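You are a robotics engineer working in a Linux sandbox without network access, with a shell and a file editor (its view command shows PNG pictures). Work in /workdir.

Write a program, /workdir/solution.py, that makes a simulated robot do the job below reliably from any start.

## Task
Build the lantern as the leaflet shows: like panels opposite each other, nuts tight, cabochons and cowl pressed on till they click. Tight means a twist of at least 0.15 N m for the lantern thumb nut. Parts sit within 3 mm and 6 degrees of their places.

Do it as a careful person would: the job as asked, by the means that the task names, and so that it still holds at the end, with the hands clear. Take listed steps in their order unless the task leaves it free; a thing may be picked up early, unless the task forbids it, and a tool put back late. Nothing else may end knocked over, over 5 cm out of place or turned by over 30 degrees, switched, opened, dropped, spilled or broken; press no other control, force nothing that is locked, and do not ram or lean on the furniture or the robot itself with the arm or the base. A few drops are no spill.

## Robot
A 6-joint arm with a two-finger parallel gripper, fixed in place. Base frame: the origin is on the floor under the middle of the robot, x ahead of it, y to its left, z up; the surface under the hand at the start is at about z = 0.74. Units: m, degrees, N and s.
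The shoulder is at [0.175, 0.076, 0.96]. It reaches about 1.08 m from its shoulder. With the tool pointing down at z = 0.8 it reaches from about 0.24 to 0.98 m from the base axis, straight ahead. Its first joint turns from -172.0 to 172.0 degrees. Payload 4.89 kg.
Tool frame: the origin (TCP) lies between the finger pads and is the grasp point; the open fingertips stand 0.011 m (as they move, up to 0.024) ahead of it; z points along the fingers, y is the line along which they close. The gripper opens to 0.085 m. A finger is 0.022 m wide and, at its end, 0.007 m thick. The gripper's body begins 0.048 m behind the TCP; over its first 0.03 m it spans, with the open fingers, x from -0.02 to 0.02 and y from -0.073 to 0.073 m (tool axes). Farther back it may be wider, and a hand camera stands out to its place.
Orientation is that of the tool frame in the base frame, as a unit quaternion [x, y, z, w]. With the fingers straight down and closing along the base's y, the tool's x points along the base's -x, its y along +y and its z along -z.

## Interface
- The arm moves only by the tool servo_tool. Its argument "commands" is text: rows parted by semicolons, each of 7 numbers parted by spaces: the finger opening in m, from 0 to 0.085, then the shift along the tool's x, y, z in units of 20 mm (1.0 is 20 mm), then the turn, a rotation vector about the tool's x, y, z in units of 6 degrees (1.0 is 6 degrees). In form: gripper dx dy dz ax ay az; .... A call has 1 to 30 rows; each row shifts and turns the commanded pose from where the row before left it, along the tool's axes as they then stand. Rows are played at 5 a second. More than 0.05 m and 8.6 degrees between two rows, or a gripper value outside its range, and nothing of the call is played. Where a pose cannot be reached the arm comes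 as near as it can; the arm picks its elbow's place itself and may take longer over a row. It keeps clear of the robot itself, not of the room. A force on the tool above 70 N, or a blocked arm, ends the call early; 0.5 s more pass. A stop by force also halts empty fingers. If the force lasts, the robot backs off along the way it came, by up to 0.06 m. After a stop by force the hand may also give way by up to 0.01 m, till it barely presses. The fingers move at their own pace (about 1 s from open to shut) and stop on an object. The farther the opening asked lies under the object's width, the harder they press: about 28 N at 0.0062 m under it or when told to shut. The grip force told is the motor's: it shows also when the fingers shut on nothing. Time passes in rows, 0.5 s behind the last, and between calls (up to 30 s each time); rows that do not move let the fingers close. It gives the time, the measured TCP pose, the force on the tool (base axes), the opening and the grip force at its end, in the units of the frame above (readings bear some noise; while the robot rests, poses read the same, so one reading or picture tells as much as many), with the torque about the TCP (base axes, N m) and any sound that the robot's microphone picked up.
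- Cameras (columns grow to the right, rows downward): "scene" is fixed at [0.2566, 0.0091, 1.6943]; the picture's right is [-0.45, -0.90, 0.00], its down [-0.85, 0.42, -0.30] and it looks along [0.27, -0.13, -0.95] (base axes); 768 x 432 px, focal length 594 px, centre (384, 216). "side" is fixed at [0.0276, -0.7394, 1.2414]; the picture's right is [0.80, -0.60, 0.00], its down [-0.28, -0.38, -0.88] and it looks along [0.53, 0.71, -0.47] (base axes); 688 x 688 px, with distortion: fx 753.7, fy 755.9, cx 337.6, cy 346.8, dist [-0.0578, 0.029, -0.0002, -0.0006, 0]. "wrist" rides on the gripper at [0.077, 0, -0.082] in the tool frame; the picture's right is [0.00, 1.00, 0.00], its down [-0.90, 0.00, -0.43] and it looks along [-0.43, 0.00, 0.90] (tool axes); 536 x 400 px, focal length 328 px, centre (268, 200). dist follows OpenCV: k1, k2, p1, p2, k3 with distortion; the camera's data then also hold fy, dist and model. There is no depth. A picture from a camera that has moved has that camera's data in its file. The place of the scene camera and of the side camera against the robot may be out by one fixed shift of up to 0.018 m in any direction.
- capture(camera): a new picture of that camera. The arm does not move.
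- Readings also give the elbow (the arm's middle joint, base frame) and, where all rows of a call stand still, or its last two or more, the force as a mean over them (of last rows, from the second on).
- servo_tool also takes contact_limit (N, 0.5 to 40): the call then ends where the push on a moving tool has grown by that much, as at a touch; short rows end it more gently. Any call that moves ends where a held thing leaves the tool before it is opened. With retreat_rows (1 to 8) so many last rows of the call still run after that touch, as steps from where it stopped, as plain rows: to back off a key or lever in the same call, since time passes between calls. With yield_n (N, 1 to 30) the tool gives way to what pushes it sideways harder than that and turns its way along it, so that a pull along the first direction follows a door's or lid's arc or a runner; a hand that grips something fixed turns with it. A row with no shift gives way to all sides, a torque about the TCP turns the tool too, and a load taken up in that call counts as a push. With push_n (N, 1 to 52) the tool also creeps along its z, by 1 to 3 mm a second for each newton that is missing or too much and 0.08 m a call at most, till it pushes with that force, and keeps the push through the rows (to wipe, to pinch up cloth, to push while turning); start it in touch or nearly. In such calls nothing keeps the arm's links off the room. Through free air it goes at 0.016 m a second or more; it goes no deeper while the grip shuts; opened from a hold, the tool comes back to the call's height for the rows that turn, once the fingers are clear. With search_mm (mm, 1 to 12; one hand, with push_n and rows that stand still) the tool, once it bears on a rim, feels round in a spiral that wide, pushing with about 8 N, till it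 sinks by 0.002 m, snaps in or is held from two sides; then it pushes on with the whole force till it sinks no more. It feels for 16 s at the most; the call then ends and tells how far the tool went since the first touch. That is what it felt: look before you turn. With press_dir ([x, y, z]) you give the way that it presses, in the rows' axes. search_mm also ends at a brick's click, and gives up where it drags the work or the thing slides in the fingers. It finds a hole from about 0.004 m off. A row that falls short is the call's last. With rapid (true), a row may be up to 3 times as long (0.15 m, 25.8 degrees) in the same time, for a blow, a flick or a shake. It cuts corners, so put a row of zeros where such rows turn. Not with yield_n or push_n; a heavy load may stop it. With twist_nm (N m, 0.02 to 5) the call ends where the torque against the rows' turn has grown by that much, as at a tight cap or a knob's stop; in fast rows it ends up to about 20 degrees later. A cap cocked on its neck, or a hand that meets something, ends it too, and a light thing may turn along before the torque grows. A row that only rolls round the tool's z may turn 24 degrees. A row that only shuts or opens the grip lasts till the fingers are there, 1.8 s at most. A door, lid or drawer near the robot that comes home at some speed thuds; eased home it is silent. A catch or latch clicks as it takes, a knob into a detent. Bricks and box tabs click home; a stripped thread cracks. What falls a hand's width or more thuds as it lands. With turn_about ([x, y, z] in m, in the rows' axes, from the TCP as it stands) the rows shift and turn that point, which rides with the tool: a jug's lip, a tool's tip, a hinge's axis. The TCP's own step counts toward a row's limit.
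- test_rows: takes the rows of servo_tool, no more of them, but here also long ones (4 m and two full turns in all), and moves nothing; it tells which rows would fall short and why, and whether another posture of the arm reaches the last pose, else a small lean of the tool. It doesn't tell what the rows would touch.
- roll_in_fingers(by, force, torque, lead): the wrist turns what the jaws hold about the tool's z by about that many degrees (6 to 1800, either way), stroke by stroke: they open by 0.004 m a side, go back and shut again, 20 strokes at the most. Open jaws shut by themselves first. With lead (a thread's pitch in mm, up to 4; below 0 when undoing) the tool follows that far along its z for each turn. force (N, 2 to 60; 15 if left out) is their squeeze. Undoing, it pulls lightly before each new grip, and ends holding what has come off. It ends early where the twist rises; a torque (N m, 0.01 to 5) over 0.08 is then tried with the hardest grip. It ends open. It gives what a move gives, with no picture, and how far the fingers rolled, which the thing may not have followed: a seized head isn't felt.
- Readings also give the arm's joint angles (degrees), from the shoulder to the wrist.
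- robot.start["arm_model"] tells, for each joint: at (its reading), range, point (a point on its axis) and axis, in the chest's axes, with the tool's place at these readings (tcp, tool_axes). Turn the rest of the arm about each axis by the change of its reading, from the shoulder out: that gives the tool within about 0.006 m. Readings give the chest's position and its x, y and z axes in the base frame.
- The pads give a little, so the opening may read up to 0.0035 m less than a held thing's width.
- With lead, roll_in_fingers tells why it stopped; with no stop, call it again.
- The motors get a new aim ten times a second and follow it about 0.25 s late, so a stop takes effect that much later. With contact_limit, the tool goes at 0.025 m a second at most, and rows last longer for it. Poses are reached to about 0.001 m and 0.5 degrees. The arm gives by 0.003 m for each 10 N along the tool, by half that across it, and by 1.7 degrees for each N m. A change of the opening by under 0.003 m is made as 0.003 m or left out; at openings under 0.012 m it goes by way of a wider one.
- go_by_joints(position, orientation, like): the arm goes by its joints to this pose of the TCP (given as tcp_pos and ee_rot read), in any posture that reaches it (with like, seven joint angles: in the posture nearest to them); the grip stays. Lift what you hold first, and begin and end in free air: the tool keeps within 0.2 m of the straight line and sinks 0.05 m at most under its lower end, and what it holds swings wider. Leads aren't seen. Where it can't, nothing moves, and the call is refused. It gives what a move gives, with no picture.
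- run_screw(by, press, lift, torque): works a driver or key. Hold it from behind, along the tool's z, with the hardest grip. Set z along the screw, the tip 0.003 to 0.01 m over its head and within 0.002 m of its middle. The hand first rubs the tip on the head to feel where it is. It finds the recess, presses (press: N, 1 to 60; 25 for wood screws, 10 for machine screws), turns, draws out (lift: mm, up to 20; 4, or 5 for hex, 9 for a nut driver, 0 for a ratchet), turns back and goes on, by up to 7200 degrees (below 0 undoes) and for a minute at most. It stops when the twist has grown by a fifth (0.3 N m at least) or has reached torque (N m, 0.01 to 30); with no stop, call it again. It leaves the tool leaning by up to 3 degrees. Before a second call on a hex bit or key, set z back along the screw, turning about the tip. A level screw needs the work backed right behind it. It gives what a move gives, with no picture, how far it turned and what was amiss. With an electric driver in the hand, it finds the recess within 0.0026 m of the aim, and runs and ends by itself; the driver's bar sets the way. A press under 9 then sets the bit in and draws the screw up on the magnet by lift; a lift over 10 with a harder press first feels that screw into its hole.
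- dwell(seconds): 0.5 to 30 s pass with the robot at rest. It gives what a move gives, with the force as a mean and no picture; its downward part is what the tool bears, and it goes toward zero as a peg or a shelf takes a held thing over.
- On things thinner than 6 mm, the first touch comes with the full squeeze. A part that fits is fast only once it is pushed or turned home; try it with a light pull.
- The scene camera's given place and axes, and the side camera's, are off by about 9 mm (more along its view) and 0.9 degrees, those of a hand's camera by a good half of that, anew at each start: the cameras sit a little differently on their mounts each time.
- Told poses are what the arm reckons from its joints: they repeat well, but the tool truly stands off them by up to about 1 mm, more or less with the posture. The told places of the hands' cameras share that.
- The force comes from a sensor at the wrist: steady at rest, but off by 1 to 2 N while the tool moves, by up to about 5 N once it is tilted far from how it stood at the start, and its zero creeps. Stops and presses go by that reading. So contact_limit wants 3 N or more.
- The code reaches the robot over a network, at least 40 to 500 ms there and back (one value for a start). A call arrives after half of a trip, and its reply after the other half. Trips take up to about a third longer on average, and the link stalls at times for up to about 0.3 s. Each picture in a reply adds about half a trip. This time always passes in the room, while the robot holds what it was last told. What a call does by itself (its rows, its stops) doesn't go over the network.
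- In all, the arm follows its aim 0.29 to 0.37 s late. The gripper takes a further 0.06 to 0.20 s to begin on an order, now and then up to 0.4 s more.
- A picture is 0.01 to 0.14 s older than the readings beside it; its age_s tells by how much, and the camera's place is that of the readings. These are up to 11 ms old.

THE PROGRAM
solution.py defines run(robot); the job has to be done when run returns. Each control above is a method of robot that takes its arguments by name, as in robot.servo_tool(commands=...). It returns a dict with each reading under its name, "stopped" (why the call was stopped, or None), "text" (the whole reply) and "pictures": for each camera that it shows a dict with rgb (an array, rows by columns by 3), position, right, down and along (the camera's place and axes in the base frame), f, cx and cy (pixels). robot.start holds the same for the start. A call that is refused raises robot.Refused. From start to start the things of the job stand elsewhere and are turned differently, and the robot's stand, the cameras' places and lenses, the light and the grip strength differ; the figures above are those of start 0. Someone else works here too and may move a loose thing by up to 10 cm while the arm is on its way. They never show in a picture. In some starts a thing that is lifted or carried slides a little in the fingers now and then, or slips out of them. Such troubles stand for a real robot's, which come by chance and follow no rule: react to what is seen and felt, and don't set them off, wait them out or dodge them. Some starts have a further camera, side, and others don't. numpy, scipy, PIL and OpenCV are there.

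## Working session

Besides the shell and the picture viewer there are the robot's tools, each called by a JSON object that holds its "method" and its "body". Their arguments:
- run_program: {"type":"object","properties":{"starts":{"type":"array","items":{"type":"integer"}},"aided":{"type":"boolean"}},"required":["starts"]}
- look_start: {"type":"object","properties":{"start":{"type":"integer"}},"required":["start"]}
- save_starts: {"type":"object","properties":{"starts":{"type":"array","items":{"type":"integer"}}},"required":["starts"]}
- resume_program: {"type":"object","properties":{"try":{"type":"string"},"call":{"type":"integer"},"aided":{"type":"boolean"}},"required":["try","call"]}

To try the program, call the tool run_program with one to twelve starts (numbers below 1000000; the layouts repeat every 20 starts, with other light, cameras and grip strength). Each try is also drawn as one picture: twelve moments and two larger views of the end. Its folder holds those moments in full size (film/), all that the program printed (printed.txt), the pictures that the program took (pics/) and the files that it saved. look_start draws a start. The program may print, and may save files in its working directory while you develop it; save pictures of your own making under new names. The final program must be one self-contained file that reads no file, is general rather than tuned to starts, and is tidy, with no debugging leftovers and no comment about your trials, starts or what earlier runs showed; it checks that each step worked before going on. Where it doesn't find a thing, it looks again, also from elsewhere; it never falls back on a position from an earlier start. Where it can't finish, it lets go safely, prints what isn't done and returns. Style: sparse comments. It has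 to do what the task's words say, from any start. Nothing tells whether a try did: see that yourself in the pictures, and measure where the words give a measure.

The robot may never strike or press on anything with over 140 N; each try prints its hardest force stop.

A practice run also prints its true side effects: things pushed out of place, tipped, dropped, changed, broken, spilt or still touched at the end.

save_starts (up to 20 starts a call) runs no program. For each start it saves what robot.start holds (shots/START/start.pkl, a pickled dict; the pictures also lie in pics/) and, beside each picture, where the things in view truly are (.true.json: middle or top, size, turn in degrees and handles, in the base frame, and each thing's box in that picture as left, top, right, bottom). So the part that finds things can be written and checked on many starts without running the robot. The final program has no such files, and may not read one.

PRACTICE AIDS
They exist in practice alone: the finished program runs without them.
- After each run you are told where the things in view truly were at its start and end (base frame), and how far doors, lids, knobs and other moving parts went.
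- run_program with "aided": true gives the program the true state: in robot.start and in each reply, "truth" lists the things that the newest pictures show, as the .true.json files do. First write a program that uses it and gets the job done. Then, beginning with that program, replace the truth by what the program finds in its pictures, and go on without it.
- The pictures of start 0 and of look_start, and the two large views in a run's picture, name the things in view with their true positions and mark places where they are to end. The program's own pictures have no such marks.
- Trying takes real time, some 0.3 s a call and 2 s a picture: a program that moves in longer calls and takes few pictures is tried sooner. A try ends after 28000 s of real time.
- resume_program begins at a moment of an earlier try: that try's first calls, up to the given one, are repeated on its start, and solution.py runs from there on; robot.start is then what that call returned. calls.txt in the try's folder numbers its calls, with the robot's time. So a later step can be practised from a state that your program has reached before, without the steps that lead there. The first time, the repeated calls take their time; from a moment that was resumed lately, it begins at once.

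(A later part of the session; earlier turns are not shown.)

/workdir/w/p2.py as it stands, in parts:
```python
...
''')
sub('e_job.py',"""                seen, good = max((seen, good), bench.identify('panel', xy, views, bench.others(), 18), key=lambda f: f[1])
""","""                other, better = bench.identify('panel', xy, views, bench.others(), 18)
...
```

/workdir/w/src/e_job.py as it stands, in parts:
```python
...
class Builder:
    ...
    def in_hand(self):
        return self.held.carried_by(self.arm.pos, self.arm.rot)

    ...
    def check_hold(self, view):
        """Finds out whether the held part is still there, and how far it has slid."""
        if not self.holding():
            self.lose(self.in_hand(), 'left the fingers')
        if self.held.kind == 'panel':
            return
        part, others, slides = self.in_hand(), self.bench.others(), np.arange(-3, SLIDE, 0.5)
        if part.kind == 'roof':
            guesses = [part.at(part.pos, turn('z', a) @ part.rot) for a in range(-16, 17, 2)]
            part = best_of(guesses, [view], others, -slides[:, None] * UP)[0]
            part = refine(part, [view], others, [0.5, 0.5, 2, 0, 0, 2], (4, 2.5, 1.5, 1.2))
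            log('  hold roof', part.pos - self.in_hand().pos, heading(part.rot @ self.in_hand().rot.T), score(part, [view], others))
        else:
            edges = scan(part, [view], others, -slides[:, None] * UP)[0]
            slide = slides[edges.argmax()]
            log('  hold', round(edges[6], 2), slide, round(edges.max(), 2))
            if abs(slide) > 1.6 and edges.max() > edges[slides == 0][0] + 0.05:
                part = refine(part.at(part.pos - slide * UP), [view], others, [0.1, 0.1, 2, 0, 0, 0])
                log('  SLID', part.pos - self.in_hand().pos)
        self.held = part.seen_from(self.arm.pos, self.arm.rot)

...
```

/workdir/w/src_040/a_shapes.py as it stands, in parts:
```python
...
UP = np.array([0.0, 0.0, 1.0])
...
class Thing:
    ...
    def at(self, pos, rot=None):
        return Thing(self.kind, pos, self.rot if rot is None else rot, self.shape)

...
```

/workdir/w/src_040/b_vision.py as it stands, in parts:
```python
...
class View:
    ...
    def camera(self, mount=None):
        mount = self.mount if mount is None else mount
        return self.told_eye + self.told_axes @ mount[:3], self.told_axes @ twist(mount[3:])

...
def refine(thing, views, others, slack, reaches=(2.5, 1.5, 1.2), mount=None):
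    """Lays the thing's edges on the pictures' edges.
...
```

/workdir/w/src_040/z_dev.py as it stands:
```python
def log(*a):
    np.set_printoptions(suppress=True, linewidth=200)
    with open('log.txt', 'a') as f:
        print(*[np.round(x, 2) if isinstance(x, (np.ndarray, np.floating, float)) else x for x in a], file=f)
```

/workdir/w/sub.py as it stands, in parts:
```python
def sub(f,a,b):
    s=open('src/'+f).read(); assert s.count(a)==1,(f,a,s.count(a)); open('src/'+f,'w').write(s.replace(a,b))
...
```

```bash
cd /workdir/w; cat > p3.py <<'EOF'
exec(open('sub.py').read())
sub('e_job.py', """            if abs(slide) > 1.6 and edges.max() > edges[slides == 0][0] + 0.05:
                part = refine(part.at(part.pos - slide * UP), [view], others, [0.1, 0.1, 2, 0, 0, 0])
                log('  SLID', part.pos - self.in_hand().pos)
""", """            slide *= edges.max() > edges[slides == 0][0] + 0.05
            if slide > 1.6 or slide < -1.6 and part.kind == 'post':
                part = refine(part.at(part.pos - slide * UP), [view], others, [0.1, 0.1, 2, 0, 0, 0])
                log('  SLID', part.pos - self.in_hand().pos)
            elif slide <= -1 and part.kind == 'nut':
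                # A nut that seems to have risen sits farther from the camera.
                ray = part.middle - view.camera()[0]
                part = part.at(part.pos - slide * (UP - ray / ray[2]))
                log('  OFFSET', part.pos - self.in_hand().pos)
""")
EOF
cat sub.py; python p3.py; ./build.sh; cat src/c_find.py
```

```text
def sub(f,a,b):
    s=open('src/'+f).read(); assert s.count(a)==1,(f,a,s.count(a)); open('src/'+f,'w').write(s.replace(a,b))
def between(f,a,b,new):
    s=open('src/'+f).read(); i=s.index(a); j=s.index(b,i); open('src/'+f,'w').write(s[:i]+new+s[j:])
2024 solution.py
# ---------------------------------------------------------------- finding things

CELL = 2.0
FIELD = np.stack(np.meshgrid(np.arange(160, 1000, CELL), np.arange(-860, 560, CELL), indexing='ij'), -1)
SHOULDER = np.array([60.0, 0.0, 960.0])
IN_REACH = norm(FIELD - SHOULDER[:2]) < 1000
BODY = 345  # how near to the base axis the hand can work

# Per kind: the height and the radius at which its colour shows best, and the tilts at which it can come to rest.
LOOKS = {'base': (0, 55, ()), 'roof': (2, 50, ()), 'cowl': (15, 22, (125,)), 'cup': (10, 19, (30, 90, 180)),
         'light': (14, 16, (90,)), 'nut': (11, 10, (42, 90, 180)), 'cabochon': (11, 6, (90, 135, 180)),
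         'post': (70, 8, (90,)), 'panel': (35, 24, (90,))}
TALL = ('post', 'panel')
TABLE = Shape('green', [block((0, 1500), (-900, 900), (-50, 0))])
SURE, LIKELY = 0.47, 0.36


def cell_of(xy):
    index = ((xy - FIELD[0, 0]) / CELL).round().astype(int).clip(0, np.array(FIELD.shape[:2]) - 1)
    return index[..., 0], index[..., 1]


def footprint(things, above):
    """A map of the cells under the things that rise above a height."""
    mask = np.zeros(FIELD.shape[:2], np.uint8)
    for corners in (thing.world(solid.corners) for thing in things for solid in thing.shape.solids):
        if corners[:, 2].max() > above:
            cells = ((corners[:, :2] - FIELD[0, 0]) / CELL).round().astype(np.int32)
            cv2.fillConvexPoly(mask, cv2.convexHull(cells[:, ::-1].copy()), 1)
    return mask > 0


def depth_in(mask):
    return CELL * cv2.distanceTransform(np.pad(mask.astype(np.uint8), 1), cv2.DIST_L2, 5)[1:-1, 1:-1]


def coverage(views, colour, z, covered=()):
    """A map of the level z: the share of the views that show the colour at each cell."""
    points = np.dstack([FIELD, np.full(FIELD.shape[:2], z)])
    hits, seen = np.zeros((2, *FIELD.shape[:2]), np.float32)
    for view in views:
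        free = np.ones(view.size[::-1], np.uint8)
        for thing in (view.hand, *covered):
            for solid in thing.shape.solids:
                uv = view.project(thing.world(solid.corners)).clip(-5000, 5000)
                cv2.fillConvexPoly(free, cv2.convexHull(uv.round().astype(np.int32)), 0)
        free, uv = cv2.erode(free, np.ones((5, 5), np.uint8)), view.project(points)
        hits += sample(view.colours[colour] * free, uv, cv2.INTER_NEAREST)
        seen += sample(free, uv, cv2.INTER_NEAREST)
    return hits / (seen + 0.2)


def disc(radius):
    a = np.arange(-int(radius / CELL), int(radius / CELL) + 1) * CELL
    return (np.hypot(*np.meshgrid(a, a)) <= radius).astype(np.uint8)


def spots(cover, radius, most):
    """The places where the map holds a patch of about that radius, best first."""
    inner, outer = (cv2.filter2D(cover, -1, disc(r) / disc(r).sum()) for r in (radius, 1.6 * radius + 4))
    response = inner - outer
    places = []
    while len(places) < most and response.max() > 0.07:
        places.append(FIELD[np.unravel_index(response.argmax(), response.shape)])
        response[norm(FIELD - places[-1]) < 1.3 * radius + 3] = 0
    return places


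def without_large(cover, size):
    """The map without the patches that are longer than size."""
    _, labels, boxes, _ = cv2.connectedComponentsWithStats((cover > 0.5).astype(np.uint8))
    large = np.r_[False, CELL * boxes[1:, 2:4].max(1) > size][labels]
    return cover * (1 - cv2.dilate(large.astype(np.uint8), disc(10)))


def outlines(mask, opening):
    mask = cv2.morphologyEx(mask.astype(np.uint8), cv2.MORPH_OPEN, disc(opening))
    contours = cv2.findContours(mask, cv2.RETR_EXTERNAL, cv2.CHAIN_APPROX_SIMPLE)[0]
    return [FIELD[c[:, 0, 1], c[:, 0, 0]].astype(np.float32) for c in sorted(contours, key=cv2.contourArea, reverse=True)]


def slab(sides, thickness):
    return Shape('wood', [block((sides[0], -sides[2]), (sides[1], -sides[3]), (-thickness, 0))])


def fit_tray(box, table, thickness, views, covered):
    """Draws each side of a rough box in to its edge."""
    middle, size, angle = box
    sides = np.tile(size, 2) / 2
    tray = Thing('tray', [*middle, table + thickness], turn('z', angle), slab(sides, thickness))
    for steps in (np.arange(-8, 4.1, 1), np.arange(-1.5, 1.6, 0.5)):
        for side in np.eye(4):
            guesses = [Thing('tray', tray.pos, tray.rot, slab(sides + step * side, thickness)) for step in steps]
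            sides = sides + steps[np.argmax([score(guess, views, covered) for guess in guesses])] * side
        tray.shape = slab(sides, thickness)
        tray = refine(tray, views, covered, [1, 1, 0, 0, 0, 1])
    return tray


def find_trays(views, table, covered):
    trays = []
    for outline in outlines(coverage(views, 'wood', table + TRAY, covered) > 0.55, 4):
        box = _, size, _ = cv2.minAreaRect(outline)
        if 150 < min(size) and max(size) < 340 and cv2.contourArea(outline) > 0.45 * size[0] * size[1]:
            fits = [fit_tray(box, table, thickness, views, covered) for thickness in (TRAY, RACK)]
            trays.append(max(fits, key=lambda tray: score(tray, views, covered)))
    return trays


def find_leaflet(views, table):
    """The leaflet, as a wedge that leans back from the near edge of its white."""
    for outline in outlines(coverage(views, 'white', table) > 0.5, 4)[:1]:
        hull = cv2.approxPolyDP(cv2.convexHull(outline), 4, True)[:, 0].astype(float)
        feet = [(a, b) for a, b in zip(hull, np.roll(hull, 1, 0)) if abs(b[1] - a[1]) > 200]
        if feet:
            a, b = sorted(min(feet, key=lambda f: f[0][0] + f[1][0]), key=lambda p: p[1])
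            half = max(215, norm(b - a) / 2)
            wedge = Solid([(x, y, z) for y in (-half, half) for x, z in ((0, 0), (190, 0), (148, 260))])
            yaw = np.degrees(np.arctan2(a[0] - b[0], b[1] - a[1]))
            return [Thing('leaflet', [*(a + b) / 2, table], turn('z', yaw), Shape('white', [wedge]))]
    return []


def resting(kind, xy, rot, level):
    thing = Thing(kind, [0, 0, 0], rot)
    return thing.at([*(xy - thing.middle[:2]), level - thing.bottom])


def foot_towards(part, point):
    """A toppled post or panel looks alike at both ends; its foot is taken to be the end nearer to point."""
    other = part.spun('x', 180)
    return other if part.kind in TALL and part.tilt > 50 and norm(other.pos - point) < norm(part.pos - point) else part


def metal_of(panel, views, others):
    counts = {'brass': 0, 'copper': 0}
    for view in views:
        inside = panel.world(panel.shape.inside)
        uv = view.project(inside[view.shows(inside, others)])
        for metal in counts:
            counts[metal] += int(sample(view.colours[metal], uv, cv2.INTER_NEAREST).sum())
    return max(counts, key=counts.get)


def clutter(points, views, others):
    """The share of the points that every view of them shows against something other than bare table or tray."""
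    seen, bare = np.zeros((2, len(points)), bool)
    for view in views:
        shown = view.shows(points, others)
        seen |= shown
        bare |= shown & (sample(view.colours['wood'] | view.colours['green'], view.project(points), cv2.INTER_NEAREST) > 0)
    return (seen & ~bare).mean()


class Bench:
    """What is known of the table and of the things on it."""

    def __init__(self):
        self.table = 740.0
        self.base = None
        self.fitted = []
        self.loose = []
        self.trays = []
        self.scenery = []
        self.elbow_room = None
        self.front = None

    def top(self):
        """The table top. Till its front edge has been looked for, it is taken to reach back past the robot."""
        x, yaw = self.front or (-400, 0)
        return Thing('table', [x, 0, self.table], turn('z', yaw), TABLE)

    def lantern(self):
        return [self.base] + [part.carried_by(self.base.pos, self.base.rot) for part in self.fitted] if self.base else []

    def whole(self):
        """The lantern as it stands now, as one thing."""
        solids = [s.moved(part) for part in self.fitted for s in part.shape.solids]
        marks = [moved_edges(m, part) for part in self.fitted for m in part.shape.marks]
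        return Thing('base', self.base.pos, self.base.rot,
                     Shape('brass', self.base.shape.solids + solids, self.base.shape.marks + marks))

    def others(self, than=None):
        return [t for t in self.lantern() + self.loose + self.trays if t is not than]

    def level(self, xy):
        """The height of what a thing at xy would stand on."""
        tops = [(t, t.pos[2] + 2 * (t.kind == 'roof')) for t in self.others()
                if t.kind in ('tray', 'base', 'roof') and t.tilt < 5]
        return max([z for t, z in tops if t.distance(np.array([[*xy, z - 1]]))[0] < 0] + [self.table])

    def standing(self, kind, xy):
        """The upright poses of a thing at xy: in its socket on a tray, or free."""
        poses = []
        if kind in ('cup', 'post', 'panel') and self.trays:
            rack = min(self.trays, key=lambda t: norm(t.pos[:2] - xy))
            poses += [resting(kind, xy, turn('z', a) @ rack.rot, self.table + SOCKET_FLOOR) for a in (0, 90)]
        if kind not in ('cup', 'panel'):
            yaws = {'roof': range(0, 90, 4), 'post': range(0, 90, 10)}.get(kind, [0])
            poses += [resting(kind, xy, turn('z', a), self.level(xy)) for a in yaws]
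        return poses

    def lying(self, kind, xy):
        """The poses of a thing at xy that leans or has tipped over."""
        if kind in TALL:
            rots = [turn('z', a) @ turn('x', tilt) for a in range(0, 360, 8) for tilt in range(2, 91, 8)]
            # A panel can also stick askew in a slot.
            rots += [pose.rot @ turn('x', tilt) @ turn('y', spin) for pose in self.standing(kind, xy) if kind == 'panel'
                     for tilt in (-5, 0, 5) for spin in range(-42, 43, 6)]
            return [resting(kind, xy, rot, self.table + z) for rot in rots for z in (2, RACK - 2)]
        return [resting(kind, xy, turn('z', a) @ turn('x', tilt), self.level(xy))
                for tilt in LOOKS[kind][2] for a in range(0, 360, 360 if tilt == 180 else 15)]

    def settle(self, thing, views, others, reaches=(2.5, 1.5, 1.2)):
        """Refines a pose in the ways in which such a thing is free to lie."""
        slack = np.array([2, 2, 0.5, 0, 0, 3.0 * (thing.kind in ('base', 'roof', 'post', 'panel'))])
        if not thing.upright and thing.tilt < 172:
            slack[2:] = 3, 6, 6, 10
        elif thing.kind == 'panel':
            slack[3:5] = 0.2 + 3 * abs(thing.rot[:2, 0])
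        return refine(thing, views, others, slack, reaches)

    def way_up(self, thing, views, others):
        """Settles the near ties: a fallen panel is almost square, and a nut's boss shows only faintly."""
        if thing.kind == 'panel' and not thing.upright:
            poses = [self.settle(thing.spun('y', a), views, others, (4, 2.5, 1.5, 1.2)) for a in (0, 90)]
            best = max(poses, key=lambda pose: score(pose, views, others) - self.is_sunk(pose))
            return best.spun('x', 180 * (best.tilt > 90))
        if thing.kind != 'nut' or 8 < thing.tilt < 172:
            return thing
        poses = [resting('nut', thing.middle[:2], turn('y', tilt), thing.bottom) for tilt in (0, 180)]
        upright, flipped = (self.settle(best_of([p], views, others, grid(3, 0.6))[0], views, others) for p in poses)
        log('  way up', round(score(upright, views, others) - score(flipped, views, others), 2))
        return upright if score(upright, views, others) - score(flipped, views, others) > 0.12 else flipped

    def is_sunk(self, panel):
        """Whether a panel's pose reaches into the table or the base or, if it lies, into a tray."""
        grounds = [t for t in self.others() if t.kind == 'base' or t.kind == 'tray' and abs(panel.rot[2, 1]) > 0.75]
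        points = panel.world(panel.shape.skin)
        return panel.bottom < self.table - 4 or any(t.distance(points).min() < -4 for t in grounds)

    def identify(self, kind, xy, views, others, reach, tipped=True):
        """The pose of a thing of that kind near xy that best explains the views, and its score."""
        views = [v for v in views if v.shows(np.array([[*xy, self.table + 20]]))[0]]
        best, best_score = None, 0
        # Many things look like a post or a panel from one side.
        for poses in (self.standing, self.lying)[:1 + tipped] if len(views) > (kind in TALL) else []:
            wide = tipped and kind in TALL
            for guess in best_of(poses(kind, xy), views, others, grid(reach, max(1, reach / 7)), 10 if wide else 5):
                thing = self.settle(guess, views, others, (8, 6, 4, 2.5, 1.5, 1.2)[0 if wide else 2:])
                good = score(thing, views, others) + 0.03 * (thing.tilt < 5)
                if good > max(best_score, 0.3) and (
                        kind != 'panel' or has_own_edges(thing, views, others) and not self.is_sunk(thing)):
                    best, best_score = thing, good
            if best_score > 0.62:
                break
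        return best and self.way_up(best, views, others), best_score

    def find_base(self, views):
        best, best_score = None, 0.25
        for xy in spots(coverage(views, 'brass', self.table + PLATE), LOOKS['base'][1], 3):
            guesses = [Thing('base', [*xy, self.table + PLATE], turn('z', a)) for a in range(0, 90, 4)]
            guess = best_of(guesses, views, [], grid(12, 2))[0]
            base = refine(guess, views, [], [4, 4, 8, 0, 0, 3], (6, 4, 2.5, 1.5))
            if score(base, views, []) > best_score:
                best, best_score = base, score(base, views, [])
        return best

    def slots(self, views, most):
        """Where panels seem to stand on the trays. They are too thin to be found by their colour."""
        places, merits = [], []
        steps = np.stack(np.meshgrid(np.arange(-108, 109, 4), np.arange(-130, 131, 1.5), [0]), -1).reshape(-1, 3)
        for tray in self.trays:
            for guess in self.standing('panel', tray.pos[:2]):
                shifts = steps @ guess.rot.T
                merits.extend(merit(*scan(guess, views, [tray], shifts)[:2]))
                places.extend(guess.pos[:2] + shifts[:, :2])
        places, merits, best = np.array(places), np.array(merits), []
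        while len(best) < most and merits.any():
            best.append(places[merits.argmax()])
            merits[norm(places - best[-1]) < 35] = 0
        return best

    def covers(self, kind, views, heights):
        """A map of where the kind's colour shows at any of the heights over the table, apart from known things."""
        colour = SHAPES[kind].colour
        known = [t for t in self.others() + self.scenery
                 if t.kind not in ('tray', 'base', 'roof') or colour in (t.shape.colour, 'metal') and t.kind != 'tray']
        return np.max([coverage(views, colour, self.table + z, known) for z in heights], axis=0) * IN_REACH

    def patches(self, kind, views, most):
        """Where things of the kind seem to be on the table, the trays or the roof."""
        height, radius, _ = LOOKS[kind]
        cover = self.covers(kind, views, (height, height + TRAY))
        places = spots(without_large(cover, 2 * SHAPES[kind].reach + 55), radius, most)
        for roof in (t for t in self.lantern() if t.kind == 'roof'):
            on_top = [t for t in self.lantern() if t.top > roof.pos[2] + 8 and t.kind not in ('base', 'roof')]
            cover = coverage(views, SHAPES[kind].colour, roof.pos[2] + height, on_top)
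            places += spots(cover * (norm(FIELD - roof.pos[:2]) < 75), radius, 3)
        return places

    def toppled(self, kind, views):
        """The middles of the patches that a tall part would make, however it lies or leans."""
        mask, middles = self.covers(kind, views, range(2, 70, 8)) > 0.75, []
        # The wider opening parts a panel from whatever of its colour it touches.
        for middle, size, _ in map(cv2.minAreaRect, outlines(mask, 2) + outlines(mask, 26)):
            if 25 < max(size) < 150 and all(norm(middle - other) > 15 for other in middles):
                middles.append(np.array(middle))
        return middles[:5]

    def sightings(self, kind, views, wanted):
        """Rounds of poses and scores; toppled posts and panels are looked for only if too few stand."""
        places = self.slots(views, 2 * wanted + 3) if kind == 'panel' else self.patches(kind, views, 2 * wanted + 3)
        yield [self.identify(kind, xy, views, self.others(), max(7, LOOKS[kind][1] / 4), kind not in TALL)
               for xy in places]
        if kind in TALL:
            yield [self.identify(kind, xy, views, self.others(), 18) for xy in self.toppled(kind, views)]
        # Over the base, a panel's colour tells nothing.
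        if kind == 'panel':
            yield [self.identify(kind, self.base.world(np.array([x, y, 0]))[:2], views, self.others(), 22)
                   for x, y in ((0, 0), *32 * SIDES)]

    def is_new(self, thing):
        spacing = 60 if thing.kind == 'panel' and thing.upright else max(12, LOOKS[thing.kind][1])
        return all(norm(thing.middle - t.middle) > (spacing if t.kind == thing.kind else 12) for t in self.others())

    def take_stock(self, kind, views, wanted):
        """Adds up to wanted things of that kind to the loose ones. Tipped ones get a closer look before they are taken."""
        for found in self.sightings(kind, views, wanted) if wanted > 0 else []:
            for thing, good in sorted(found, key=lambda f: -f[1]):
                log('  found', kind, thing.pos, round(thing.tilt), round(good, 2), self.is_new(thing)) if good > 0.3 else 0
                if good > LIKELY and (good > SURE or kind not in TALL and 8 < thing.tilt < 172) and self.is_new(thing):
                    thing.metal = metal_of(thing, views, self.others()) if kind == 'panel' else None
                    self.loose.append(thing)
                    wanted -= 1
                    if not wanted:
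                        return

    def map_table(self, views):
        trays = find_trays(views, self.table, self.lantern() + self.scenery)
        if len(trays) >= len(self.trays):
            self.trays = trays
        self.elbow_room = depth_in(coverage(views, 'green', self.table) > 0.45)

    def map_front(self, views):
        bare = coverage(views, 'green', self.table) > 0.45
        self.elbow_room = depth_in(bare | (self.elbow_room > 0))
        bare = cv2.morphologyEx(bare.astype(np.uint8), cv2.MORPH_OPEN, disc(12))
        seen = bare.any(0)
        if seen.sum() > 100:
            slope, x = siegelslopes(FIELD[bare.argmax(0)[seen], 0, 0], FIELD[0, seen, 1])
            self.front = x, -np.degrees(np.arctan(slope))


# ---------------------------------------------------------------- sliding a fallen panel

STRIDE, NOTCH = 4, 7.5
LENGTH, OVERHANG = 83, 28
PRESS_POINTS = np.array([(x, 0, LENGTH / 2 + z) for x in range(-26, 27, 13) for z in range(-28, 29, 14)])


def flat_panel(x, y, yaw, level):
    return resting('panel', np.array([x, y]), turn('z', yaw + 90) @ turn('x', 90), level)


def overhangs(support):
    """The poses (x, y, yaw) of a flat panel with an end out over a side of the support."""
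    for angle in (0, 90, 180, 270):
        rot, corners = support.rot @ turn('z', angle), support.shape.corners @ turn('z', angle)
        for y in np.arange(corners[:, 1].min() + 32, corners[:, 1].max() - 32, 16):
            xy = (support.pos + rot @ [corners[:, 0].max() + OVERHANG - LENGTH / 2, y, 0])[:2]
            if norm(FIELD[cell_of(xy)] - xy) < CELL:
                yield *xy, heading(rot)


def slide_path(start, goals, blocked, footing):
    """The cheapest way over a lattice of poses from start to one of the goals, which are priced, and each step's cost."""
    i, j = cell_of(start[:2])
    lattice = np.s_[i % STRIDE::STRIDE, j % STRIDE::STRIDE]
    around = np.stack(np.meshgrid(*[np.arange(-64, 65, CELL)] * 2, indexing='ij'), -1)
    shapes = [(abs(around @ turn('z', yaw)[:2, :2]) < [45, 43]).all(-1) for yaw in start[2] + np.arange(0, 180, NOTCH)]
    costs = np.array([cv2.filter2D(blocked.astype(np.float32), -1, shape.astype(np.float32))[lattice].clip(0)
                      for shape in shapes]) + 10 * (12 - footing[lattice]).clip(0)
    unit = np.array([STRIDE * CELL, STRIDE * CELL, NOTCH])
    costs, origin = np.moveaxis(costs, 0, -1), np.array([i // STRIDE, j // STRIDE, 0])
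    costs[[0, -1]] = costs[:, [0, -1]] = 1e6

    def node(pose):
        return tuple((origin + ((pose - start) / unit).round().astype(int)) % costs.shape)

    ends = {node(goal): goal for goal in goals}
    to_go = np.full(costs.shape, 1e9)
    for end, goal in ends.items():
        to_go[end] = costs[end] + goals[goal]
    moves = np.array(list(product((-1, 0, 1), repeat=3)))
    for _ in range(130):
        to_go = np.minimum(to_go, costs + grey_erosion(to_go, structure=-norm(moves).reshape(3, 3, 3), mode='wrap'))
    path = [start]
    while node(path[-1]) not in ends and len(path) < 130:
        path.append(path[-1] + unit * min(moves, key=lambda m: to_go[node(path[-1] + unit * m)] + norm(m) + 1e9 * (not m.any())))
    if node(path[-1]) in ends:
        path.append(path[-1] + wrap(ends[node(path[-1])] - path[-1], 180))
    return np.array(path), np.array([costs[node(pose)] for pose in path])
```

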